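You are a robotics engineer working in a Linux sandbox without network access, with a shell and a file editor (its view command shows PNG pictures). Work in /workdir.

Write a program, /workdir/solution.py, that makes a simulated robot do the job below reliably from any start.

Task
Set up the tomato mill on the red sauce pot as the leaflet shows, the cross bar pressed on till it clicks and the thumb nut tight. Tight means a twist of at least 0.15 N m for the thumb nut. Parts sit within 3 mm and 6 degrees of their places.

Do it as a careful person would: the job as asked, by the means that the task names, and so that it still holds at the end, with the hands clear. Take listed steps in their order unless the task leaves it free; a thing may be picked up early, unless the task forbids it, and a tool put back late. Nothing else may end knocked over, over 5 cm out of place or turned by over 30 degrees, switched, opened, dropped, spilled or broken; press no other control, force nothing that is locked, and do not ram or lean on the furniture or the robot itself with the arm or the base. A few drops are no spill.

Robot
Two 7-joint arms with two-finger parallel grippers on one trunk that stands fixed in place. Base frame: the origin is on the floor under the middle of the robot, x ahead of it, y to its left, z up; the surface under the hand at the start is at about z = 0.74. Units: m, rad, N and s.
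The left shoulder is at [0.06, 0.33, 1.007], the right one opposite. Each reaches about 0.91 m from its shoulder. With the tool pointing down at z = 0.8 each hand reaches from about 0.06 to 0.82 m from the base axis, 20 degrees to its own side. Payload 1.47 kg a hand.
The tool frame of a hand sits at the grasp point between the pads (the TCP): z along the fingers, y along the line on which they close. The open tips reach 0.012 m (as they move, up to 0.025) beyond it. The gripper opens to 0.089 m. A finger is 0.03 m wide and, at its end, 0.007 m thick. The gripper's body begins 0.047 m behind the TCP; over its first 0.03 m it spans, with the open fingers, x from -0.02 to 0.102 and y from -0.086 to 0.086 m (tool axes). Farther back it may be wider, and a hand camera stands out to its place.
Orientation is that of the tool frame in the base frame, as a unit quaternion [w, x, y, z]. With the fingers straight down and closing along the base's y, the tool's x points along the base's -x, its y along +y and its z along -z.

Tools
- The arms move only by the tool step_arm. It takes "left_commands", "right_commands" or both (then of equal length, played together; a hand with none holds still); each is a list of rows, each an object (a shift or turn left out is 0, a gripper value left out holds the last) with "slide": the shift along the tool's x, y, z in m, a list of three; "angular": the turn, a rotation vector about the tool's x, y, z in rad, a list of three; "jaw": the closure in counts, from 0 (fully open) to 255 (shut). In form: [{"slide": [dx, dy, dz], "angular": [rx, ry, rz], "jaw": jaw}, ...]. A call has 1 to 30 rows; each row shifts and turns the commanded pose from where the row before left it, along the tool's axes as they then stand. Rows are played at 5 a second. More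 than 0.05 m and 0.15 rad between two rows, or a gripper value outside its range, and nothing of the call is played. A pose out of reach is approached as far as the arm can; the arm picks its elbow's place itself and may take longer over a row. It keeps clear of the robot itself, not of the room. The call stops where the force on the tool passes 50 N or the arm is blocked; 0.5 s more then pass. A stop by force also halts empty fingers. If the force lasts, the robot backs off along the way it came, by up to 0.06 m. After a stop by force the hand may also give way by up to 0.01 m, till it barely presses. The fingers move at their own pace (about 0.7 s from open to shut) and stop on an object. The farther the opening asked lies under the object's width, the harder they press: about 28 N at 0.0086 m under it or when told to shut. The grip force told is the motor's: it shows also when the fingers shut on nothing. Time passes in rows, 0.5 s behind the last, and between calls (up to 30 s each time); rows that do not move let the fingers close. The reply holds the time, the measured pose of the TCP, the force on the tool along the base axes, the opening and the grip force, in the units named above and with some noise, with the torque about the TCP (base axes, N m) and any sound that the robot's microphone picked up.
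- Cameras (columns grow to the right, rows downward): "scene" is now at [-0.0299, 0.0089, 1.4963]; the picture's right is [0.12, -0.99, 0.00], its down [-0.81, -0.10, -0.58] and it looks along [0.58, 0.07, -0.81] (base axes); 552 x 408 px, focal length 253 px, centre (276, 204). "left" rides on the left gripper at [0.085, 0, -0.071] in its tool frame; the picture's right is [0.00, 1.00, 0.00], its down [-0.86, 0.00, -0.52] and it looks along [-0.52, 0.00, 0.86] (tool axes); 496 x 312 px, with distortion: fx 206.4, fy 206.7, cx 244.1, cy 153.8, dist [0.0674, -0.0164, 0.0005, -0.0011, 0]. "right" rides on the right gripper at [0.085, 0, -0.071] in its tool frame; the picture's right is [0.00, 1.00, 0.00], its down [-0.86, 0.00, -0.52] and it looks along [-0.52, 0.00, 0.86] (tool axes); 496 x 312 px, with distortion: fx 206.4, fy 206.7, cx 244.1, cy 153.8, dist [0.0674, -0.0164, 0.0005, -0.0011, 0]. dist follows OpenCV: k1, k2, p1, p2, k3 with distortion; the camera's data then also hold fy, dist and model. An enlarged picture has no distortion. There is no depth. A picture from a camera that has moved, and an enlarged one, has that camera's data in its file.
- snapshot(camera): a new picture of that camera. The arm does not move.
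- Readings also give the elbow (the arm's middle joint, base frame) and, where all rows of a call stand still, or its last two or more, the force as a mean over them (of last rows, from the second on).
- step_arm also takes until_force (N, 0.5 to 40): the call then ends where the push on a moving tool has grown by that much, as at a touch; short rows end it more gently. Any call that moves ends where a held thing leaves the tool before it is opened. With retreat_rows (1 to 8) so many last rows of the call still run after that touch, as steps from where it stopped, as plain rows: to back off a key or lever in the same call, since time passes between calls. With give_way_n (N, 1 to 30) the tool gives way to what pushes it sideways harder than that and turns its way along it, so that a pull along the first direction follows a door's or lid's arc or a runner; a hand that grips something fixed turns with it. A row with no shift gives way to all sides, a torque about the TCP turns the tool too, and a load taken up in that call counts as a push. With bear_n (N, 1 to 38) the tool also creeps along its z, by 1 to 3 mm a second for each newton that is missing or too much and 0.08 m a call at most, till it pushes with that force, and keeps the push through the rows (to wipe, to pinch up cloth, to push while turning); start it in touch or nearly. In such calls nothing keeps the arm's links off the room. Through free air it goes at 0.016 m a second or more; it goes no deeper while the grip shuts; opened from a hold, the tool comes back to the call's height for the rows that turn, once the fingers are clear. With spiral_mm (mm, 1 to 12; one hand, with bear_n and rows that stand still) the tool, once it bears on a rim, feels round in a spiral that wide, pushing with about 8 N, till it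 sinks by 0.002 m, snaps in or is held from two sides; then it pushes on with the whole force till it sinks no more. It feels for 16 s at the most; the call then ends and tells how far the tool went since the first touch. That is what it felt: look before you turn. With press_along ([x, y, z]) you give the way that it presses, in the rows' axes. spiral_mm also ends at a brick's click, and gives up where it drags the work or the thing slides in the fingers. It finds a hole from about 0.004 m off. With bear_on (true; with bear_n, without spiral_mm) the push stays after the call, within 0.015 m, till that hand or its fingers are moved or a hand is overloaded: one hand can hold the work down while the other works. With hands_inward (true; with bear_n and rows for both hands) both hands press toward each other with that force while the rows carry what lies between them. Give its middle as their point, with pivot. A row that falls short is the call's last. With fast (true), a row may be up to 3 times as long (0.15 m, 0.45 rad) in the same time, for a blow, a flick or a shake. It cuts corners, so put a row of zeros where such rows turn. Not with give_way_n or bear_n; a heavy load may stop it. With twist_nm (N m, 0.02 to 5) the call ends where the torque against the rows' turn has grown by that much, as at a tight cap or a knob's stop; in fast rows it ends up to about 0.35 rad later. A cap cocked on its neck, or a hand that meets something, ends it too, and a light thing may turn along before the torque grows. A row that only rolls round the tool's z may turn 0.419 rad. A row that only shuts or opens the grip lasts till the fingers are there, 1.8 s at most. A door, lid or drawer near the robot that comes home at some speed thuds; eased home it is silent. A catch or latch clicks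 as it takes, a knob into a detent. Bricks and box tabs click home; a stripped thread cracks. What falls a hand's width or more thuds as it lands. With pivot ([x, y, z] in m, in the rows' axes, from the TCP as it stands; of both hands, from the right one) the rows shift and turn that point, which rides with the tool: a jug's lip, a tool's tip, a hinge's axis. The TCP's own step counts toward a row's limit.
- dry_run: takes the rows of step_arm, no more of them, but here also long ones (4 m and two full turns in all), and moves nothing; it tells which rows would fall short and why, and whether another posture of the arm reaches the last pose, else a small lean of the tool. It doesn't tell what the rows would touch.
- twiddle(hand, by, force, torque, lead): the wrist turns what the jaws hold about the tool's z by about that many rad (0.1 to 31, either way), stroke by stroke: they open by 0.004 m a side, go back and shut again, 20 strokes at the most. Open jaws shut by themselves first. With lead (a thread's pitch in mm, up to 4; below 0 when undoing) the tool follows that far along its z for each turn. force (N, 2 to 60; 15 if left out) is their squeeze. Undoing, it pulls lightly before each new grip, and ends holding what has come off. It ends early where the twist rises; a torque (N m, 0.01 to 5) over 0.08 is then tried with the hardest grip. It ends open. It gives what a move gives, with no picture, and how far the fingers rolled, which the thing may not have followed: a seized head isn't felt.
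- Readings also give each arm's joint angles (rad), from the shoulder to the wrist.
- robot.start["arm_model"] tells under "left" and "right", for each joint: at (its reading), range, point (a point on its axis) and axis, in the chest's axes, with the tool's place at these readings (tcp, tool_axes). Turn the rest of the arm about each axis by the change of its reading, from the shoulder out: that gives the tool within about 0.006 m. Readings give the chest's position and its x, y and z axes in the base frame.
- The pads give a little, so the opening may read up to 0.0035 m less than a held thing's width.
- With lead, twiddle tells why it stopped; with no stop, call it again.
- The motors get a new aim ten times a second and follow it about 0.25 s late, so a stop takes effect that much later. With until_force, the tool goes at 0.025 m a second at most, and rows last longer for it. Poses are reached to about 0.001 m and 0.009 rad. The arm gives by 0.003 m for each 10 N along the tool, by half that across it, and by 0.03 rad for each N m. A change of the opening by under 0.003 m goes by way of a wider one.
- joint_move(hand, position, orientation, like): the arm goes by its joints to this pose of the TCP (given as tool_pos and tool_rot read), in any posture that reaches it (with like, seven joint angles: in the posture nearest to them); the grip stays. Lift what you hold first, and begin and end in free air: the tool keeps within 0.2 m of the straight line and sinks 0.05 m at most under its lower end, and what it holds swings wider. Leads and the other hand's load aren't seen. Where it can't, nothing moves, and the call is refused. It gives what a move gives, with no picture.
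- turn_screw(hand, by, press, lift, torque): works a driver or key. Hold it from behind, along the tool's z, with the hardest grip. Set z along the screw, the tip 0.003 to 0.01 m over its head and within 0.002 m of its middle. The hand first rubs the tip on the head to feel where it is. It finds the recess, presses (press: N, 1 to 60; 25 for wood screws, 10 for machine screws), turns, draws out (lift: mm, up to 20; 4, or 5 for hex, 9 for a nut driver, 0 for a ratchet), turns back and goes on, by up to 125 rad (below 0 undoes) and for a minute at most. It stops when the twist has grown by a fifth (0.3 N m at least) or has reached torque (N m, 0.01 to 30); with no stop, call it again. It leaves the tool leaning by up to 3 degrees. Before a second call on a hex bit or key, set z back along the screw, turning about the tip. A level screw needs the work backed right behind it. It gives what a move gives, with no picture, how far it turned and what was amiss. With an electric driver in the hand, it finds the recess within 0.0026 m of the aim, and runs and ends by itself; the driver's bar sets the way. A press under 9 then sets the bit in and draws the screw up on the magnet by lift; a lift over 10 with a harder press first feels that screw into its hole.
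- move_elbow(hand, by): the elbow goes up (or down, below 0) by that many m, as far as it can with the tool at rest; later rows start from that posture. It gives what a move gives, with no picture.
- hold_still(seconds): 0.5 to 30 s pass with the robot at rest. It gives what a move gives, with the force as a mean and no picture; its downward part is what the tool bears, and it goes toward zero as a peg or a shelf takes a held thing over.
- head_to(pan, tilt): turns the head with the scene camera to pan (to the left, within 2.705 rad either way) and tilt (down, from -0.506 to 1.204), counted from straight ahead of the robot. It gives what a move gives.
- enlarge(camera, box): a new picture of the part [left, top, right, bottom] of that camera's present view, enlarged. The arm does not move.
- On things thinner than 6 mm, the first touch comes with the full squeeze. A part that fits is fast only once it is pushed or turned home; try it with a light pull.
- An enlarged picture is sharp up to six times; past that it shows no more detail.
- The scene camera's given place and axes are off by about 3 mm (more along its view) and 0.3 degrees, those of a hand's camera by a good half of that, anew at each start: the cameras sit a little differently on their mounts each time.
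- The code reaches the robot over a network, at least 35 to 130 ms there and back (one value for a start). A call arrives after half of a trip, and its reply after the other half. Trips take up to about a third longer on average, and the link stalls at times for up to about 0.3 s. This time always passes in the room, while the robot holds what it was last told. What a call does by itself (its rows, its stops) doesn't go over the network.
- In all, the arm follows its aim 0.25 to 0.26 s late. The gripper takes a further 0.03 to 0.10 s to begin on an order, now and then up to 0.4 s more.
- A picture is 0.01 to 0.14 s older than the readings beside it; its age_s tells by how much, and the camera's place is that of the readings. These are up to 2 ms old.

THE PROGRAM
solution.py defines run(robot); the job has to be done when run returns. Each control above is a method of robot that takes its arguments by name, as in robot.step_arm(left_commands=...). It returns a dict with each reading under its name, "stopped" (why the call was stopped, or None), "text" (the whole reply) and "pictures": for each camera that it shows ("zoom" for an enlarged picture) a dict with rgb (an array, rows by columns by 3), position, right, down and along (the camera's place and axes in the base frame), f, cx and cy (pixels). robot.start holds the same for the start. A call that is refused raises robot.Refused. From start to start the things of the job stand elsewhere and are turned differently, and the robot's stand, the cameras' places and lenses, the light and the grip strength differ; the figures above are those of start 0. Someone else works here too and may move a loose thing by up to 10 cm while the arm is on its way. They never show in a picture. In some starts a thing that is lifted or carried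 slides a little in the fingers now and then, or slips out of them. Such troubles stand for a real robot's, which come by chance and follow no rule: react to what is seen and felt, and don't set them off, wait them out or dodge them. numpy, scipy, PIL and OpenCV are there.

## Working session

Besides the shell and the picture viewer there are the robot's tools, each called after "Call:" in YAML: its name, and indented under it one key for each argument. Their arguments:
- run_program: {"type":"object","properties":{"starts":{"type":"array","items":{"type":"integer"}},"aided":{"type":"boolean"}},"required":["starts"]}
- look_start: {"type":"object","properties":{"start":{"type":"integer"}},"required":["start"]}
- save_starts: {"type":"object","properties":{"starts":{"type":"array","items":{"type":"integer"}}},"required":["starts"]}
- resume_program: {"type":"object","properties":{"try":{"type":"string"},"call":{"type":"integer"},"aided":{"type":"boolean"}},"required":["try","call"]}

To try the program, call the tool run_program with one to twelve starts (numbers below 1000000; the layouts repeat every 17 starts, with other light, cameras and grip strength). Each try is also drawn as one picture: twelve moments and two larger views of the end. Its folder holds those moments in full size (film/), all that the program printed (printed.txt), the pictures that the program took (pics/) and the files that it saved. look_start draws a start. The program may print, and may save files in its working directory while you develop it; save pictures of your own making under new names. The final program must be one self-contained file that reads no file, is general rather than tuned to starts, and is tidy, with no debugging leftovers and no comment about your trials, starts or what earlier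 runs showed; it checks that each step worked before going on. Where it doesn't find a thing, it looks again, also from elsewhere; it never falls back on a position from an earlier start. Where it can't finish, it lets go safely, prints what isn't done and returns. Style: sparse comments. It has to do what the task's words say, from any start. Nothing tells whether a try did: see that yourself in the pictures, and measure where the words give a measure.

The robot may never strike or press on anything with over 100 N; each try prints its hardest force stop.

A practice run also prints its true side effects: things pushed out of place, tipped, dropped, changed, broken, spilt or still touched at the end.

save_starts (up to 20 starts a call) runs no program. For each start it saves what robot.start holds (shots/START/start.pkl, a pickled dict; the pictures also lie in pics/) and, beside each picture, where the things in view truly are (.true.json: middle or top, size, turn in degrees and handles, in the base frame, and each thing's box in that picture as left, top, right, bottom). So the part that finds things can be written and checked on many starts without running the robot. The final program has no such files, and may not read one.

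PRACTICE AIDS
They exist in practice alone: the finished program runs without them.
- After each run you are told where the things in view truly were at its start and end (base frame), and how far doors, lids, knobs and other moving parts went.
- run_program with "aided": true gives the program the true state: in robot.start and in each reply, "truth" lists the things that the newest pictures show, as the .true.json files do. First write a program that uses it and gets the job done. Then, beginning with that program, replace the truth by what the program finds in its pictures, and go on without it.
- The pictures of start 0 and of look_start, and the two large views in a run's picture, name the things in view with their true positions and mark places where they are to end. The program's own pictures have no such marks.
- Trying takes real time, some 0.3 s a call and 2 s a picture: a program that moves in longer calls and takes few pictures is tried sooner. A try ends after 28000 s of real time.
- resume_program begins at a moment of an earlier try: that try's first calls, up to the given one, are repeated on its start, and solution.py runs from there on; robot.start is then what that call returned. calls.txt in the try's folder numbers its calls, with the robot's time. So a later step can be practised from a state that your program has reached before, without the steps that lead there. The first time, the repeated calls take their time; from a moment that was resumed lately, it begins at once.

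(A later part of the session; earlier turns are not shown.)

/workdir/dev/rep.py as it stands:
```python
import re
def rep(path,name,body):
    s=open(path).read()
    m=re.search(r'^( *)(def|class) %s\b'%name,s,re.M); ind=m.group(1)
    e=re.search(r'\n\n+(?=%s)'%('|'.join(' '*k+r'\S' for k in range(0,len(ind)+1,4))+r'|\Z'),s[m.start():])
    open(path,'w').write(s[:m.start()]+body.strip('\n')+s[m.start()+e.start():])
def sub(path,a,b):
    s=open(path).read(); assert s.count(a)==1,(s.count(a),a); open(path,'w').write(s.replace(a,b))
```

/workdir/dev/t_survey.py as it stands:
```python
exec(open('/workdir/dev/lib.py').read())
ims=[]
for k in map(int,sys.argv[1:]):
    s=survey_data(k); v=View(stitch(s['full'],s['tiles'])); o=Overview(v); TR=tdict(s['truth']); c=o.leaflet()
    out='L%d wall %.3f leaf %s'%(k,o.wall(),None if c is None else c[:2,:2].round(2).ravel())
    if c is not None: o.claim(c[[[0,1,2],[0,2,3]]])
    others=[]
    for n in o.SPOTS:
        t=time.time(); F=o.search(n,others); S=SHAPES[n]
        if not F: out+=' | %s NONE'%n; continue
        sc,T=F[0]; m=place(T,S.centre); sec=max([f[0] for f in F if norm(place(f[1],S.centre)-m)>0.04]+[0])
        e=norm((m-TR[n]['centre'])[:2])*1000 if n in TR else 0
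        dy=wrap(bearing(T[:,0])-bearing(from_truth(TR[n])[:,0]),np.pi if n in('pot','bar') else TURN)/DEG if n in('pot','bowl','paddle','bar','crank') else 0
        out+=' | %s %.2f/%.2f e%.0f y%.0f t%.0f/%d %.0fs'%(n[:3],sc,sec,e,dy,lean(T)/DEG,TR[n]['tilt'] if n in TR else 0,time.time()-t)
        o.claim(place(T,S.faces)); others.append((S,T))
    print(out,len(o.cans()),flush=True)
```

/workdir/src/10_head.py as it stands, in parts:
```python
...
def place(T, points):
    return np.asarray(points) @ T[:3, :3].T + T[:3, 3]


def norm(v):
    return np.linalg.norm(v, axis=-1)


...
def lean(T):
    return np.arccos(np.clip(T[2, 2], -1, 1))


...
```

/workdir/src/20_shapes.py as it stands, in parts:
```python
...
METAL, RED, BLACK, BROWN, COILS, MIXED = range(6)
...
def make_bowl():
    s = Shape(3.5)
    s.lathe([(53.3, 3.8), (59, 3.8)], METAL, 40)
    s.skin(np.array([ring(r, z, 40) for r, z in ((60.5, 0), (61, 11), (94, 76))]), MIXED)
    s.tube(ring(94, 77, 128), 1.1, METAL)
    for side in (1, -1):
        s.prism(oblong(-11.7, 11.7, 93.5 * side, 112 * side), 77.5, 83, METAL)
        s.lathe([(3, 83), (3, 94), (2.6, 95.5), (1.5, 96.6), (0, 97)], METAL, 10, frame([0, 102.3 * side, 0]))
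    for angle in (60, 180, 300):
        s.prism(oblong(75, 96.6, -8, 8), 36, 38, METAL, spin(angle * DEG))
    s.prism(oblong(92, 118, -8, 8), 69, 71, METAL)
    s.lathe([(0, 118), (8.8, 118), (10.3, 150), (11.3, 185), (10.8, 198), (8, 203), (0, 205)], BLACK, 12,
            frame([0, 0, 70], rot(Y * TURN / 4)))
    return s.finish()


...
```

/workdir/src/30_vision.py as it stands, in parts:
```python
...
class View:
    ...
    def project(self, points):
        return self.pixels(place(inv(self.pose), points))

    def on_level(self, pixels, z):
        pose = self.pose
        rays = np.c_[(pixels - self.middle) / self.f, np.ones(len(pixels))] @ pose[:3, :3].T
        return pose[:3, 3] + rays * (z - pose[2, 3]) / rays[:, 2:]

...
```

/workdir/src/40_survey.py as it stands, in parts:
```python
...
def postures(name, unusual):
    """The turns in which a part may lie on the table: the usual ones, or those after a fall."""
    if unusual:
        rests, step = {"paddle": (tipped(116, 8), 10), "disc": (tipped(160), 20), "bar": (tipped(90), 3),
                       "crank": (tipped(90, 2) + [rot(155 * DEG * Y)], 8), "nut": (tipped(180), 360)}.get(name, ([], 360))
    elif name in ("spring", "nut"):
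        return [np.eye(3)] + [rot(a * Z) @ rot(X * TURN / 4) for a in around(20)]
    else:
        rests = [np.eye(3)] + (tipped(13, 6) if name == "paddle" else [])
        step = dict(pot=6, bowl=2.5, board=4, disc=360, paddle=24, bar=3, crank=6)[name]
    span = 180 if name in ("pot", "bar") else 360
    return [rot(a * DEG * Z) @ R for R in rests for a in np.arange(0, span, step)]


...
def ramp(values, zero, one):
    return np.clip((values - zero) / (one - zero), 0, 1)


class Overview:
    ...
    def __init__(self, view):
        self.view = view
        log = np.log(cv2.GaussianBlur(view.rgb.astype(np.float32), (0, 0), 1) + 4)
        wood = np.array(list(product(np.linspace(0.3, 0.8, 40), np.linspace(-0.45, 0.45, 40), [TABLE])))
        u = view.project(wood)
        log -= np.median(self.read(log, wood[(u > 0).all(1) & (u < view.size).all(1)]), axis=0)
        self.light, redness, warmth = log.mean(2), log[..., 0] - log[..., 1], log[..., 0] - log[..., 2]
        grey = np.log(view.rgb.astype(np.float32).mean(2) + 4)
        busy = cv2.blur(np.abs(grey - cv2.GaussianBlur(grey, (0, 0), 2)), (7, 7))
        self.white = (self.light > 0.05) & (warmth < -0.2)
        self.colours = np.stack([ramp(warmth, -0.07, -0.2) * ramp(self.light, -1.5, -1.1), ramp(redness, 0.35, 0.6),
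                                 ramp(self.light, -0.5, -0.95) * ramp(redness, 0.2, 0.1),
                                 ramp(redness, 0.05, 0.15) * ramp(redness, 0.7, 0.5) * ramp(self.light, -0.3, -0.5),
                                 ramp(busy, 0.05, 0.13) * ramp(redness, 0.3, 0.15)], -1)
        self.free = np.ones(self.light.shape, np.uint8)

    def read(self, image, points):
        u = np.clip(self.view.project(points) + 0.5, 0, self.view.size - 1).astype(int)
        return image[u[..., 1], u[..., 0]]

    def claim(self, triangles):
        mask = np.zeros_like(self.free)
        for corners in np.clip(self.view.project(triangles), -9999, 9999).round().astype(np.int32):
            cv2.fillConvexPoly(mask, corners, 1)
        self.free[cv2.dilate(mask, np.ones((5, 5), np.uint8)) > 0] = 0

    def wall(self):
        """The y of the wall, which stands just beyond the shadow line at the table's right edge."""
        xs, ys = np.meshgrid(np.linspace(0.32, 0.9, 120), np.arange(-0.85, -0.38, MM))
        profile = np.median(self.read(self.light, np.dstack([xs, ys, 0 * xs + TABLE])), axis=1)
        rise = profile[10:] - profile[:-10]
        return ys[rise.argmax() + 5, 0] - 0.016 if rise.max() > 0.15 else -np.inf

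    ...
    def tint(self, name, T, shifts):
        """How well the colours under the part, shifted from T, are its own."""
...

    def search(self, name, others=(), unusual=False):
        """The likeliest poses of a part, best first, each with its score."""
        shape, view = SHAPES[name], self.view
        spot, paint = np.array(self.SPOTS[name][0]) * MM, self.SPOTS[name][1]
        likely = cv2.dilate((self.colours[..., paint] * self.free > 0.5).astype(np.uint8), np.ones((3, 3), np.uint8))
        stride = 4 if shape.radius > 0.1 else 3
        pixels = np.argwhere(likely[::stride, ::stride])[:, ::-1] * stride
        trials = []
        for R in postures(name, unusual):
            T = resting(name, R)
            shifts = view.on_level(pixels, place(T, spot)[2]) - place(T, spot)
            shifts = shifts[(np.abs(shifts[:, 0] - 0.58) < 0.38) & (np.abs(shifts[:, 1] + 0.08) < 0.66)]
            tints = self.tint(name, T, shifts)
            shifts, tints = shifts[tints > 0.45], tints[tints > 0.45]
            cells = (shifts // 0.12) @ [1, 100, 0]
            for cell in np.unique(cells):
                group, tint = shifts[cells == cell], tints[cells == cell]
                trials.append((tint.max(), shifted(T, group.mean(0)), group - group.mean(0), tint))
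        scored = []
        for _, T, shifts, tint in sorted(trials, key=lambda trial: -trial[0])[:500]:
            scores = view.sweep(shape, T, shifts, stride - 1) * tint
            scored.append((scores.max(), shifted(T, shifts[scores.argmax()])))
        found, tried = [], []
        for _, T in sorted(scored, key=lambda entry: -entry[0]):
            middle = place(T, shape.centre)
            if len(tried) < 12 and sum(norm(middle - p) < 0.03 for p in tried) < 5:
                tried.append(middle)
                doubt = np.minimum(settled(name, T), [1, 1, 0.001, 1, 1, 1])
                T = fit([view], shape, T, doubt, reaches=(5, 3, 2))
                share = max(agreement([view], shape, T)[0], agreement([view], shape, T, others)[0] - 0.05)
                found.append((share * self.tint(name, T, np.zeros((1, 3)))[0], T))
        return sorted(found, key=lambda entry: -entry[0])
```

View /tmp/a.png

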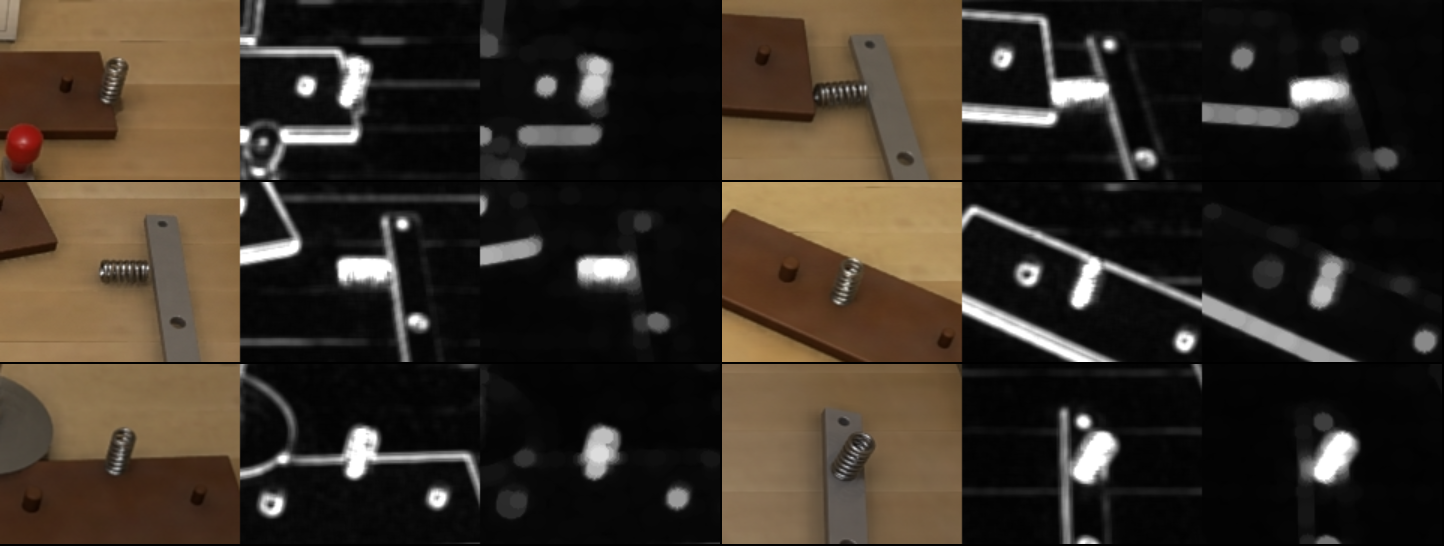

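```bash
cd /workdir; python3 - <<'E'
exec(open('dev/rep.py').read())
f='src/40_survey.py'
sub(f,"""        grey = np.log(view.rgb.astype(np.float32).mean(2) + 4)
        busy = cv2.blur(np.abs(grey - cv2.GaussianBlur(grey, (0, 0), 2)), (7, 7))
""","""        grey = np.log(view.rgb.astype(np.float32).mean(2) + 50)
        busy = cv2.blur(np.abs(grey - cv2.GaussianBlur(grey, (0, 0), 1.5)), (5, 5))
        busy = cv2.morphologyEx(busy, cv2.MORPH_OPEN, cv2.getStructuringElement(cv2.MORPH_ELLIPSE, (9, 9)))
""")
sub(f,"ramp(busy, 0.05, 0.13) * ramp(redness, 0.3, 0.15)","ramp(busy, 0.015, 0.06) * ramp(redness, 0.2, 0.08)")
sub(f,'span = 180 if name in ("pot", "bar") else 360','span = 180 if name == "bar" else 360')
sub(f,"bowl=2.5","bowl=3")
sub(f,"[:500]:","[:150 if shape.radius > 0.12 else 400]:")
sub(f,"len(tried) < 12 and sum(norm(middle - p) < 0.03 for p in tried) < 5","len(tried) < 8 and sum(norm(middle - p) < 0.03 for p in tried) < 4")
sub('dev/t_survey.py',"o.claim(place(T,S.faces)); others.append((S,T))","others.append((S,T))\n        if n not in ('board','bar'): o.claim(place(T,S.faces))")
sub('dev/t_survey.py',"out+=' | %s %.2f/%.2f e%.0f y%.0f t%.0f/%d %.0fs'%(n[:3],sc,sec,e,dy,lean(T)/DEG,TR[n]['tilt'] if n in TR else 0,time.time()-t)","if n in ('pot','bowl','nut','spring','crank') or e>15: out+=' | %s %.2f/%.2f e%.0f y%.0f t%.0f/%d %.0fs'%(n[:3],sc,sec,e,dy,lean(T)/DEG,TR[n]['tilt'] if n in TR else 0,time.time()-t)")
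sub('dev/t_survey.py',"out='L%d wall %.3f leaf %s'%(k,o.wall(),None if c is None else c[:2,:2].round(2).ravel())","out='L%d'%k")
E
export OMP_NUM_THREADS=1 OPENBLAS_NUM_THREADS=1; (python3 dev/t_survey.py 0 1 2 3 4 5 6 7 8 > /tmp/o1 2>&1 &  python3 dev/t_survey.py 9 10 11 12 13 14 15 16 > /tmp/o2 2>&1; wait); cat /tmp/o1 /tmp/o2
```

```text
L0 | pot 0.36/0.10 e5 y18 t0/0 2s | bow 0.42/0.13 e3 y-0 t0/0 7s | cra 0.65/0.18 e4 y-1 t0/0 1s | nut 0.71/0.18 e6 y0 t0/0 2s | spr 0.44/0.11 e18 y0 t90/0 2s 959
L1 | pot 0.34/0.18 e11 y3 t0/0 2s | bow 0.37/0.17 e12 y0 t0/0 7s | cra 0.51/0.16 e11 y0 t0/0 1s | nut 0.70/0.39 e11 y0 t0/0 2s | spr 0.35/0.11 e37 y0 t90/0 1s 980
L2 | pot 0.54/0.10 e5 y-2 t0/0 1s | bow 0.47/0.07 e3 y-0 t0/0 7s | cra 0.49/0.16 e7 y-1 t0/0 1s | nut 0.80/0.20 e8 y0 t0/0 1s | spr 0.48/0.11 e3 y0 t90/0 2s 1057
L3 | pot 0.34/0.12 e3 y3 t0/0 1s | bow 0.43/0.15 e6 y-0 t0/0 7s | cra 0.54/0.14 e2 y0 t0/0 1s | nut 0.70/0.21 e2 y0 t90/0 1s | spr 0.53/0.08 e3 y0 t0/0 2s 1155
L4 | pot 0.32/0.11 e8 y10 t0/0 1s | bow 0.41/0.13 e8 y0 t0/0 6s | cra 0.64/0.17 e8 y-0 t0/0 1s | nut 0.68/0.18 e6 y0 t0/0 1s | spr 0.57/0.15 e14 y0 t0/0 2s 1099
L5 | pot 0.48/0.10 e4 y-6 t0/0 1s | bow 0.43/0.08 e4 y-0 t0/0 6s | cra 0.40/0.17 e6 y0 t0/0 1s | nut 0.77/0.30 e5 y0 t0/0 1s | spr 0.52/0.10 e5 y0 t0/0 1s 1057
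L6 | pot 0.44/0.07 e3 y-2 t0/0 1s | bow 0.45/0.22 e3 y-0 t0/0 8s | cra 0.64/0.19 e4 y1 t0/0 2s | nut 0.82/0.37 e4 y0 t0/0 2s | spr 0.49/0.18 e4 y0 t0/0 2s 980
L7 | pot 0.32/0.12 e4 y-1 t0/0 1s | bow 0.40/0.15 e6 y-0 t0/0 7s | cra 0.44/0.15 e5 y-0 t0/0 1s | nut 0.58/0.17 e4 y0 t90/0 1s | spr 0.51/0.10 e3 y0 t0/0 2s 1064
L8 | pot 0.48/0.10 e3 y-1 t0/0 2s | bow 0.47/0.15 e7 y1 t0/0 8s | cra 0.48/0.18 e2 y0 t0/0 2s | nut 0.75/0.11 e2 y0 t0/0 1s | spr 0.29/0.13 e5 y0 t90/90 2s 1001
L9 | pot 0.31/0.14 e4 y2 t0/0 1s | bow 0.10/0.08 e503 y-7 t0/0 10s | cra 0.63/0.21 e6 y1 t0/0 1s | nut 0.76/0.34 e5 y0 t0/0 4s | spr 0.54/0.19 e6 y0 t0/0 4s 1169
L10 | pot 0.34/0.10 e4 y2 t0/0 2s | bow 0.38/0.19 e5 y0 t0/0 9s | cra 0.58/0.20 e4 y1 t0/0 1s | nut 0.62/0.38 e4 y0 t0/0 2s | spr 0.45/0.28 e6 y0 t0/0 2s 1015
L11 | pot 0.52/0.09 e2 y3 t0/0 1s | bow 0.54/0.34 e6 y1 t0/0 8s | cra 0.65/0.19 e1 y1 t0/0 1s | nut 0.73/0.18 e3 y0 t0/0 2s | spr 0.40/0.07 e2 y0 t89/90 2s 1064
L12 | pot 0.45/0.15 e5 y12 t0/0 2s | bow 0.44/0.23 e6 y-1 t0/0 6s | cra 0.62/0.17 e3 y0 t0/0 1s | nut 0.73/0.32 e3 y0 t0/0 2s | spr 0.26/0.11 e6 y0 t90/90 1s 945
L13 | pot 0.51/0.08 e6 y-65 t0/0 2s | bow 0.43/0.30 e6 y-1 t0/0 8s | cra 0.55/0.19 e6 y0 t0/0 1s | nut 0.53/0.37 e5 y0 t0/0 2s | spr 0.32/0.20 e7 y0 t0/0 2s 973
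L14 | pot 0.46/0.10 e0 y-1 t0/0 2s | bow 0.55/0.10 e4 y0 t0/0 8s | cra 0.62/0.20 e1 y0 t0/0 2s | nut 0.72/0.22 e1 y0 t0/0 1s | spr 0.54/0.25 e1 y0 t0/0 2s 1085
L15 | pot 0.45/0.08 e3 y-3 t0/0 2s | bow 0.50/0.11 e3 y0 t0/0 8s | cra 0.40/0.16 e1 y1 t0/0 1s | nut 0.74/0.33 e3 y0 t0/0 2s | spr 0.40/0.18 e24 y0 t90/0 2s 1050
L16 | pot 0.48/0.10 e5 y-1 t0/0 2s | bow 0.53/0.10 e6 y-1 t0/0 8s | cra 0.64/0.18 e4 y-0 t0/0 2s | nut 0.72/0.21 e6 y0 t0/0 2s | spr 0.45/0.21 e12 y0 t0/0 3s 938
```

```bash
cd /workdir; python3 - <<'E'
exec(open('dev/rep.py').read())
f='src/40_survey.py'
rep(f,'wall','''
    def table(self):
        """The table's front, right and left edge. Beyond each it is darker: there is the floor, or the wall's shadow."""
        def edge(start, way, length, span, least):
            steps = np.arange(0, length, MM)[:, None] * way + start
            profile = np.median(self.read(self.light, steps[:, None] + np.linspace(0, 1, 120)[:, None] * span), axis=1)
            rise = profile[10:] - profile[:-10]
            return steps[rise.argmax() + 5] if rise.max() > least else steps[0]

        return (edge([0.15, -0.4, TABLE], X, 0.2, 0.8 * Y, 0.5)[0], edge([0.32, -0.85, TABLE], Y, 0.45, 0.58 * X, 0.15)[1],
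                edge([0.32, 0.85, TABLE], -Y, 0.55, 0.4 * X, 0.3)[1])
''')
sub(f,"def search(self, name, others=(), unusual=False):","def search(self, name, table, others=(), unusual=False):")
sub(f,"shifts = shifts[(np.abs(shifts[:, 0] - 0.58) < 0.38) & (np.abs(shifts[:, 1] + 0.08) < 0.66)]",
"""foot = T[:2, 3] + shifts[:, :2]
            shifts = shifts[(foot > table[:2]).all(1) & (foot < [0.98, table[2]]).all(1)]""")
sub('src/20_shapes.py',"(94, 76))]), MIXED)","(94, 76))]), METAL)")
sub('dev/t_survey.py',"o.search(n,others)","o.search(n,tb,others)")
sub('dev/t_survey.py',"out='L%d'%k","tb=o.table(); out='L%d %s'%(k,np.round(tb,3))")
sub('dev/t_survey.py',"n in ('pot','bowl','nut','spring','crank') or e>15","n in ('bowl',) or e>15")
E
export OMP_NUM_THREADS=1 OPENBLAS_NUM_THREADS=1; (python3 dev/t_survey.py 0 1 2 3 4 5 6 7 8 > /tmp/o1 2>&1 &  python3 dev/t_survey.py 9 10 11 12 13 14 15 16 > /tmp/o2 2>&1; wait); cat /tmp/o1 /tmp/o2
```

```text
L0 [ 0.15  -0.484  0.641] | bow 0.38/0.14 e3 y-0 t0/0 7s | spr 0.44/0.30 e18 y0 t90/0 2s 959
L1 [ 0.29  -0.474  0.646] | bow 0.35/0.08 e12 y0 t0/0 7s | spr 0.35/0.09 e37 y0 t90/0 2s 980
L2 [ 0.15  -0.475  0.637] | bow 0.47/0.08 e3 y-0 t0/0 8s 1057
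L3 [ 0.15  -0.528  0.598] | bow 0.42/0.15 e6 y-0 t0/0 6s 1155
L4 [ 0.15  -0.536  0.595] | bow 0.38/0.16 e8 y0 t0/0 8s 1099
L5 [ 0.15  -0.479  0.637] | bow 0.41/0.06 e4 y-0 t0/0 8s 1057
L6 [ 0.15  -0.58   0.537] | bow 0.46/0.27 e3 y-0 t0/0 11s 980
L7 [ 0.15  -0.533  0.596] | bow 0.39/0.14 e7 y-1 t0/0 9s 1064
L8 [ 0.15  -0.475  0.64 ] | bow 0.44/0.15 e7 y1 t0/0 8s | spr 0.32/0.24 e1009 y0 t90/90 4s 987
L9 [ 0.283 -0.684  0.441] | bow 0.38/0.05 e4 y-0 t0/0 9s 1169
L10 [ 0.15  -0.584  0.541] | bow 0.37/0.14 e5 y0 t0/0 8s 1015
L11 [ 0.15  -0.526  0.586] | bow 0.48/0.33 e6 y1 t0/0 9s 1064
L12 [ 0.282 -0.48   0.634] | bow 0.45/0.09 e6 y-1 t0/0 8s 945
L13 [ 0.15  -0.578  0.535] | bow 0.41/0.30 e6 y-1 t0/0 8s | spr 0.32/0.32 e863 y0 t90/0 2s 973
L14 [ 0.15  -0.479  0.636] | bow 0.51/0.13 e4 y0 t0/0 7s 1085
L15 [ 0.15  -0.579  0.542] | bow 0.49/0.14 e3 y0 t0/0 8s | spr 0.40/0.29 e24 y0 t90/0 3s 1050
L16 [ 0.15  -0.535  0.585] | bow 0.53/0.12 e6 y-1 t0/0 10s 938
```

```bash
cd /workdir; python3 - <<'E'
exec(open('dev/rep.py').read())
f='src/40_survey.py'
rep(f,'claim','''
    def claim(self, polygons):
        """Keeps what is seen there from being taken for something else."""
        mask = np.zeros_like(self.free)
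        for corners in np.clip(self.view.project(polygons), -9999, 9999).round().astype(np.int32):
            cv2.fillConvexPoly(mask, cv2.convexHull(corners), 1)
        self.free[cv2.dilate(mask, np.ones((5, 5), np.uint8)) > 0] = 0
''')
rep(f,'cans','''
    def cans(self, table):
        """Columns of points that fill the room of the red-labelled cans at the back."""
        red = cv2.erode((self.colours[..., RED] * self.free > 0.9).astype(np.uint8), np.ones((3, 3), np.uint8))
        points = self.view.on_level(np.argwhere(red)[:, ::-1], TABLE)
        points = np.unique(points[(points[:, 0] > 0.7) & (points[:, 1] > 0.1) & (points[:, 1] < table[2])].round(2), axis=0)
        return points[:, None] + np.arange(0, 0.14, 0.02)[:, None] * Z
''')
sub(f,"(foot < [0.98, table[2]])","(foot < [0.98, table[2] - 0.025])")
sub('dev/t_survey.py',"len(o.cans())","''")
sub('dev/t_survey.py',"o.claim(c[[[0,1,2],[0,2,3]]])","o.claim(c[None])")
sub('dev/t_survey.py',"        if n not in ('board','bar')","        if n=='bowl': cn=o.cans(tb); o.claim(np.hstack([cn+d for d in (0.015*Y,-0.015*Y)]))\n        if n not in ('board','bar')")
sub('dev/t_survey.py',"n in ('bowl',) or e>15","n in ('spring',) or e>15")
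sub('dev/t_survey.py',"out+=' | %s %.2f/%.2f","out+=' tint %s'%[(round(o.tint(n,f[1],np.zeros((1,3)))[0],2),int(norm(place(f[1],S.centre)-m)*1000)) for f in F[::3]]+' | %s %.2f/%.2f")
E
sed -i 's/(round(o.tint(n,f\[1\],np.zeros((1,3)))\[0\],2)/(round(float(o.tint(n,f[1],np.zeros((1,3)))[0]),2)/' dev/t_survey.py
export OMP_NUM_THREADS=1 OPENBLAS_NUM_THREADS=1; (python3 dev/t_survey.py 0 1 2 3 4 5 6 7 8 > /tmp/o1 2>&1 &  python3 dev/t_survey.py 9 10 11 12 13 14 15 16 > /tmp/o2 2>&1; wait); cat /tmp/o1 /tmp/o2 | sed 's/\[[^]]*\] tint//'
```

```text
L0  [(1.0, 0), (0.98, 10), (0.51, 687)] | spr 0.44/0.12 e18 y0 t90/0 2s 
L1  [(0.98, 0), (0.96, 1), (0.5, 829)] | spr 0.35/0.11 e37 y0 t90/0 2s 
L2  [(1.0, 0), (1.0, 3), (0.57, 734)] | spr 0.48/0.15 e3 y0 t90/0 3s 
L3  [(1.0, 0), (1.0, 12), (0.53, 607)] | spr 0.53/0.08 e3 y0 t0/0 3s 
L4  [(1.0, 0), (1.0, 14), (0.66, 19)] | spr 0.57/0.13 e14 y0 t0/0 2s 
L5  [(1.0, 0), (0.97, 11)] | spr 0.52/0.04 e5 y0 t0/0 1s 
L6  [(1.0, 0), (1.0, 10), (0.56, 590)] | spr 0.49/0.11 e4 y0 t0/0 1s 
L7  [(0.99, 0), (0.85, 10), (0.52, 354)] | spr 0.51/0.13 e3 y0 t0/0 2s 
L8  [(0.95, 0), (0.84, 5), (0.38, 785)] | spr 0.29/0.08 e5 y0 t90/90 2s 
L9  [(1.0, 0), (1.0, 12), (0.57, 983)] | spr 0.54/0.12 e6 y0 t0/0 2s 
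L10  [(0.97, 0), (0.99, 12), (0.49, 1026)] | spr 0.45/0.11 e6 y0 t0/0 1s 
L11  [(1.0, 0), (0.96, 1), (0.62, 739)] | spr 0.40/0.13 e2 y0 t89/90 3s 
L12  [(0.98, 0), (0.99, 3), (0.56, 864)] | spr 0.26/0.10 e6 y0 t90/90 2s 
L13  [(0.88, 0), (0.82, 11), (0.51, 654)] | spr 0.32/0.09 e7 y0 t0/0 2s 
L14  [(1.0, 0), (0.9, 10), (0.52, 782)] | spr 0.54/0.14 e1 y0 t0/0 2s 
L15  [(0.98, 0), (0.97, 0)] | spr 0.40/0.02 e24 y0 t90/0 1s 
L16  [(0.97, 0), (0.95, 12), (0.56, 965)] | spr 0.45/0.13 e12 y0 t0/0 3s 
```

```bash
cd /workdir; ls; ls src dev; wc -l src/*; cat src/10_head.py src/20_shapes.py
```

```text
dev
pics
runs
shots
solution.py
src
start0
dev:
base.py
bowl0.npy
exp.py
he_left0.npy
he_right0.npy
kin.py
lib.py
m1.py
m2.py
m3.py
m4.py
m5.py
mont.py
rep.py
run1.py
run2.py
sv.py
t_survey.py
vis.py

src:
10_head.py
20_shapes.py
30_vision.py
40_survey.py
   89 src/10_head.py
  191 src/20_shapes.py
  155 src/30_vision.py
  175 src/40_survey.py
  610 total
"""Sets up the tomato mill on the sauce pot.

Every part is found by matching a model of its shape to the pictures: roughly in the head camera,
then closely in a hand camera. The left hand sets the bowl and stops the crank; the right hand fits the rest.
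"""
from itertools import product

import cv2
import numpy as np
from scipy.spatial.transform import Rotation

cv2.setNumThreads(1)

TABLE = 0.74
X, Y, Z = np.eye(3)
MM = 0.001
DEG = np.pi / 180
TURN = 2 * np.pi


class Setback(Exception):
    """A step did not work; it may be tried again."""


# ---------------------------------------------------------------- frames

def rot(vector):
    return cv2.Rodrigues(np.asarray(vector, float))[0]


def rotvec(R):
    return Rotation.from_matrix(R[:3, :3]).as_rotvec()


def frame(p=(0, 0, 0), R=np.eye(3)):
    T = np.eye(4)
    T[:3, :3], T[:3, 3] = R, p
    return T


def spin(angle, axis=Z):
    return frame(R=rot(angle * axis))


def shifted(T, d):
    return frame(T[:3, 3] + d, T[:3, :3])


def inv(T):
    return frame(-T[:3, 3] @ T[:3, :3], T[:3, :3].T)


def place(T, points):
    return np.asarray(points) @ T[:3, :3].T + T[:3, 3]


def norm(v):
    return np.linalg.norm(v, axis=-1)


def unit(v):
    return v / (norm(v)[..., None] + 1e-12)


def heading(angle):
    return np.stack([np.cos(angle), np.sin(angle), 0 * angle], -1)


def bearing(v):
    return np.arctan2(v[1], v[0])


def wrap(angle, period=TURN):
    return (angle + period / 2) % period - period / 2


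def lean(T):
    return np.arccos(np.clip(T[2, 2], -1, 1))


def around(count):
    return np.arange(count) * TURN / count


def pointing(yaw, tilt=0.0):
    """Tool axes with the camera side towards yaw, and the fingers down but leaning that way by tilt."""
    return rot(yaw * Z) @ rot((np.pi - tilt) * Y) @ rot(np.pi * Z)


# ---------------------------------------------------------------- shapes of the things

METAL, RED, BLACK, BROWN, COILS, MIXED = range(6)


def resample(line, step):
    """Cuts each leg of a line (or of a stack of lines) into pieces no longer than step."""
    legs = [np.linspace(a, b, int(np.max(norm(b - a)) / step) + 1, endpoint=False) for a, b in zip(line, line[1:])]
    return np.concatenate(legs + [line[-1:]])


def ring(radius, z, count=48, centre=(0, 0)):
    return heading(np.linspace(0, TURN, count + 1)) * radius + [*centre, z]


def oblong(x0, x1, y0, y1):
    return np.array([[x0, y0], [x1, y0], [x1, y1], [x0, y1]], float)


class Shape:
    """A surface with its outline model. It is built in millimetres; finish() turns it into metres."""

    def __init__(self, step):
        self.step = step
        self.faces, self.paints, self.links, self.creases = [], [], [], []

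    def skin(self, grid, paint, smooth=True):
        a, b, c, d = (g.reshape(-1, 3) for g in (grid[:-1, :-1], grid[:-1, 1:], grid[1:, 1:], grid[1:, :-1]))
        self.faces += [np.stack([a, b, c], 1), np.stack([a, c, d], 1)]
        self.paints += [paint] * (2 * len(a))
        if smooth:
            grid = resample(grid, self.step)
            across = np.gradient(grid, axis=1)
            if np.allclose(grid[:, 0], grid[:, -1]):
                across[:, 0] = across[:, -1] = grid[:, 1] - grid[:, -2]
            g = np.concatenate([grid, unit(np.cross(across, np.gradient(grid, axis=0)))], -1)
            self.links += [np.stack(pair, 2).reshape(-1, 2, 6) for pair in ((g[:, :-1], g[:, 1:]), (g[:-1], g[1:]))]

    def crease(self, line):
        line = resample(np.asarray(line, float), self.step)
        self.creases.append(np.stack([(line[1:] + line[:-1]) / 2, unit(line[1:] - line[:-1])], 1))

    def lathe(self, profile, paint, count=16, T=np.eye(4)):
        """Turns a profile of (radius, height) about z; its sharp corners become creases."""
        profile = np.array(profile, float)
        legs = unit(np.diff(profile, axis=0))
        corners = [0, *(1 + np.flatnonzero((legs[1:] * legs[:-1]).sum(1) < 0.75)), len(legs)]
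        for i, j in zip(corners, corners[1:]):
            run = profile[i:j + 1]
            self.skin(place(T, [ring(r, z, count) for r, z in run]), paint, np.ptp(run[:, 1]) > 0)
        for r, z in profile[corners]:
            if r > 0:
                self.crease(place(T, ring(r, z, 3 * count)))

    def prism(self, outline, z0, z1, paint, T=np.eye(4)):
        loop = np.vstack([outline, outline[:1]])
        middle = 0 * loop + outline.mean(0)
        grid = place(T, [np.c_[xy, [z] * len(xy)] for xy, z in ((middle, z0), (loop, z0), (loop, z1), (middle, z1))])
        self.skin(grid, paint, False)
        for line in (grid[1], grid[2], *grid[1:3, 1:].swapaxes(0, 1)):
            self.crease(line)

    def tube(self, curve, radius, paint):
        """A round wire along a curve that is nowhere upright."""
        side = unit(np.cross(Z, np.gradient(curve, axis=0)))
        self.skin(curve[:, None] + side[:, None] * ring(radius, 0, 6)[:, :1] + Z * ring(radius, 0, 6)[:, 1:2], paint)

    def finish(self):
        faces = np.concatenate(self.faces) * MM
        area = norm(np.cross(faces[:, 1] - faces[:, 0], faces[:, 2] - faces[:, 0])) / 2
        self.faces, paints, area = faces[area > 1e-9], np.array(self.paints)[area > 1e-9], area[area > 1e-9]
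        self.links = np.concatenate(self.links + [np.zeros((0, 2, 6))]) * np.repeat([MM, 1], 3)
        self.creases = np.concatenate(self.creases + [np.zeros((0, 2, 3))]) * [[MM], [1]]
        random = np.random.default_rng(0)
        picks = random.choice(len(area), int(area.sum() / (1.5 * self.step * MM) ** 2), p=area / area.sum())
        self.cloud = (self.faces[picks] * random.dirichlet([1, 1, 1], len(picks))[..., None]).sum(1)
        self.paints = paints[picks]
        self.hull = np.vstack([self.cloud, self.creases[::2, 0]])
        self.centre = (self.hull.min(0) + self.hull.max(0)) / 2
        self.radius = norm(self.hull - self.centre).max()
        return self

    def outline(self, eye):
        """Points of all edges seen from eye, hidden or not, with the direction across each edge."""
        facing = ((eye - self.links[..., :3]) * self.links[..., 3:]).sum(-1)
        turning = facing[:, 0] * facing[:, 1] < 0
        (a, b), facing = self.links[turning].swapaxes(0, 1), facing[turning]
        t = facing[:, :1] / (facing[:, :1] - facing[:, 1:])
        mix = a + t * (b - a)
        bulge = t * (1 - t) / 2 * ((b - a)[:, :3] * (b - a)[:, 3:]).sum(1, keepdims=True)
        points, tangents = self.creases.swapaxes(0, 1)
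        return (np.vstack([mix[:, :3] + bulge * unit(mix[:, 3:]), points]),
                unit(np.vstack([mix[:, 3:], np.cross(tangents, points - eye)])))


def make_pot():
    s = Shape(5)
    s.skin(np.array([ring(r, z, 40) for r, z in ((0, 0), (83, 0), (88.5, 6), (89, 98))]), MIXED)
    s.tube(ring(87.6, 98.5, 96), 2, RED)
    grip = np.array([[86, -25], [108, -24.5], [115, -23], [119, -18], [120.3, -10], [120.4, 0]])
    for side in (1, -1):
        s.tube(np.c_[np.vstack([grip, grip[-2::-1] * [1, -1]]) * side, [81] * 11], 4.5, RED)
    return s.finish()


def make_bowl():
    s = Shape(3.5)
    s.lathe([(53.3, 3.8), (59, 3.8)], METAL, 40)
    s.skin(np.array([ring(r, z, 40) for r, z in ((60.5, 0), (61, 11), (94, 76))]), METAL)
    s.tube(ring(94, 77, 128), 1.1, METAL)
    for side in (1, -1):
        s.prism(oblong(-11.7, 11.7, 93.5 * side, 112 * side), 77.5, 83, METAL)
        s.lathe([(3, 83), (3, 94), (2.6, 95.5), (1.5, 96.6), (0, 97)], METAL, 10, frame([0, 102.3 * side, 0]))
    for angle in (60, 180, 300):
        s.prism(oblong(75, 96.6, -8, 8), 36, 38, METAL, spin(angle * DEG))
    s.prism(oblong(92, 118, -8, 8), 69, 71, METAL)
    s.lathe([(0, 118), (8.8, 118), (10.3, 150), (11.3, 185), (10.8, 198), (8, 203), (0, 205)], BLACK, 12,
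            frame([0, 0, 70], rot(Y * TURN / 4)))
    return s.finish()


def make_disc():
    s = Shape(2.5)
    s.lathe([(0, 0), (58, 0), (58, 3), (7, 3)], METAL, 32)
    s.lathe([(7, 3), (7, 20), (5, 22), (0, 22)], METAL)
    return s.finish()


def make_paddle():
    s = Shape(2)
    s.lathe([(7, 0), (12, 0), (12, 26.5), (10.7, 28), (4.9, 28)], METAL)
    s.lathe([(4.9, 28), (4.9, 40.3), (10.8, 40.3), (10.8, 42.8), (4.9, 42.8), (4.9, 95), (0, 95)], METAL)
    s.prism(oblong(-3.5, 3.5, -3.5, 3.5), 95, 106, METAL)
    s.lathe([(2.85, 106), (2.85, 119), (2, 120), (0, 120)], METAL, 10)
    t = np.linspace(0, 1, 49)
    blade = np.array([heading(t * 336 * DEG) * r + np.outer(3.7 + 21 * t, Z) for r in (12, 55.2)])
    s.skin(blade, METAL, False)
    for line in (blade[1], blade[:, 0], blade[:, -1]):
        s.crease(line)
    return s.finish()


def make_spring():
    s = Shape(2)
    t = np.linspace(0, 1, 105)
    for curve in (ring(7.25, 0.9, 16), ring(7.25, 32.3, 16), heading(t * 6.5 * TURN) * 7.25 + np.outer(0.9 + 31.4 * t, Z)):
        s.tube(curve, 1.25, COILS)
    return s.finish()


def make_bar():
    s = Shape(2)
    s.prism(oblong(-113, 113, -12, 12), 0, 8, METAL)
    for (x, r), z in product(((-103, 3.65), (0, 5.65), (103, 3.65)), (0, 8)):
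        s.crease(ring(r, z, 24, (x, 0)))
    return s.finish()


def make_crank():
    s = Shape(2)
    s.prism(oblong(-11, 91, -11, 11), 0, 12, METAL)
    s.prism(oblong(-4.3, 4.3, -4.3, 4.3), 0, 12, METAL)
    s.lathe([(6, 12), (6.7, 18), (12.4, 29), (13, 31), (13, 42), (12.6, 44.5), (11.3, 46.6), (7, 49), (0, 50.2)], RED, 16,
            frame([80, 0, 0]))
    return s.finish()


def make_nut():
    s = Shape(1.5)
    s.lathe([(3, 0), (8, 0), (8, 4.5)], BLACK)
    lobes = 1 + 0.04 * np.cos(8 * np.linspace(0, TURN, 49))[:, None] * [1, 1, 0]
    rings = np.array([ring(r, z) * lobes for r, z in ((8, 4.3), (12.5, 6), (12.5, 17), (12.2, 17.7), (8, 18.7), (0, 19.2))])
    s.skin(rings, BLACK, False)
    s.skin(rings[1:3], BLACK)
    s.crease(rings[1])
    s.crease(rings[3])
    return s.finish()


def make_board():
    s = Shape(3)
    s.prism(oblong(-110, 110, -45, 45), 0, 12, BROWN)
    for x, r in ((-45, 6), (75, 4.5)):
        s.lathe([(r, 12), (r, 28), (0, 28)], BROWN, 10, frame([x, 0, 0]))
    return s.finish()


SHAPES = dict(pot=make_pot(), bowl=make_bowl(), board=make_board(), disc=make_disc(), paddle=make_paddle(),
              spring=make_spring(), bar=make_bar(), crank=make_crank(), nut=make_nut())
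```

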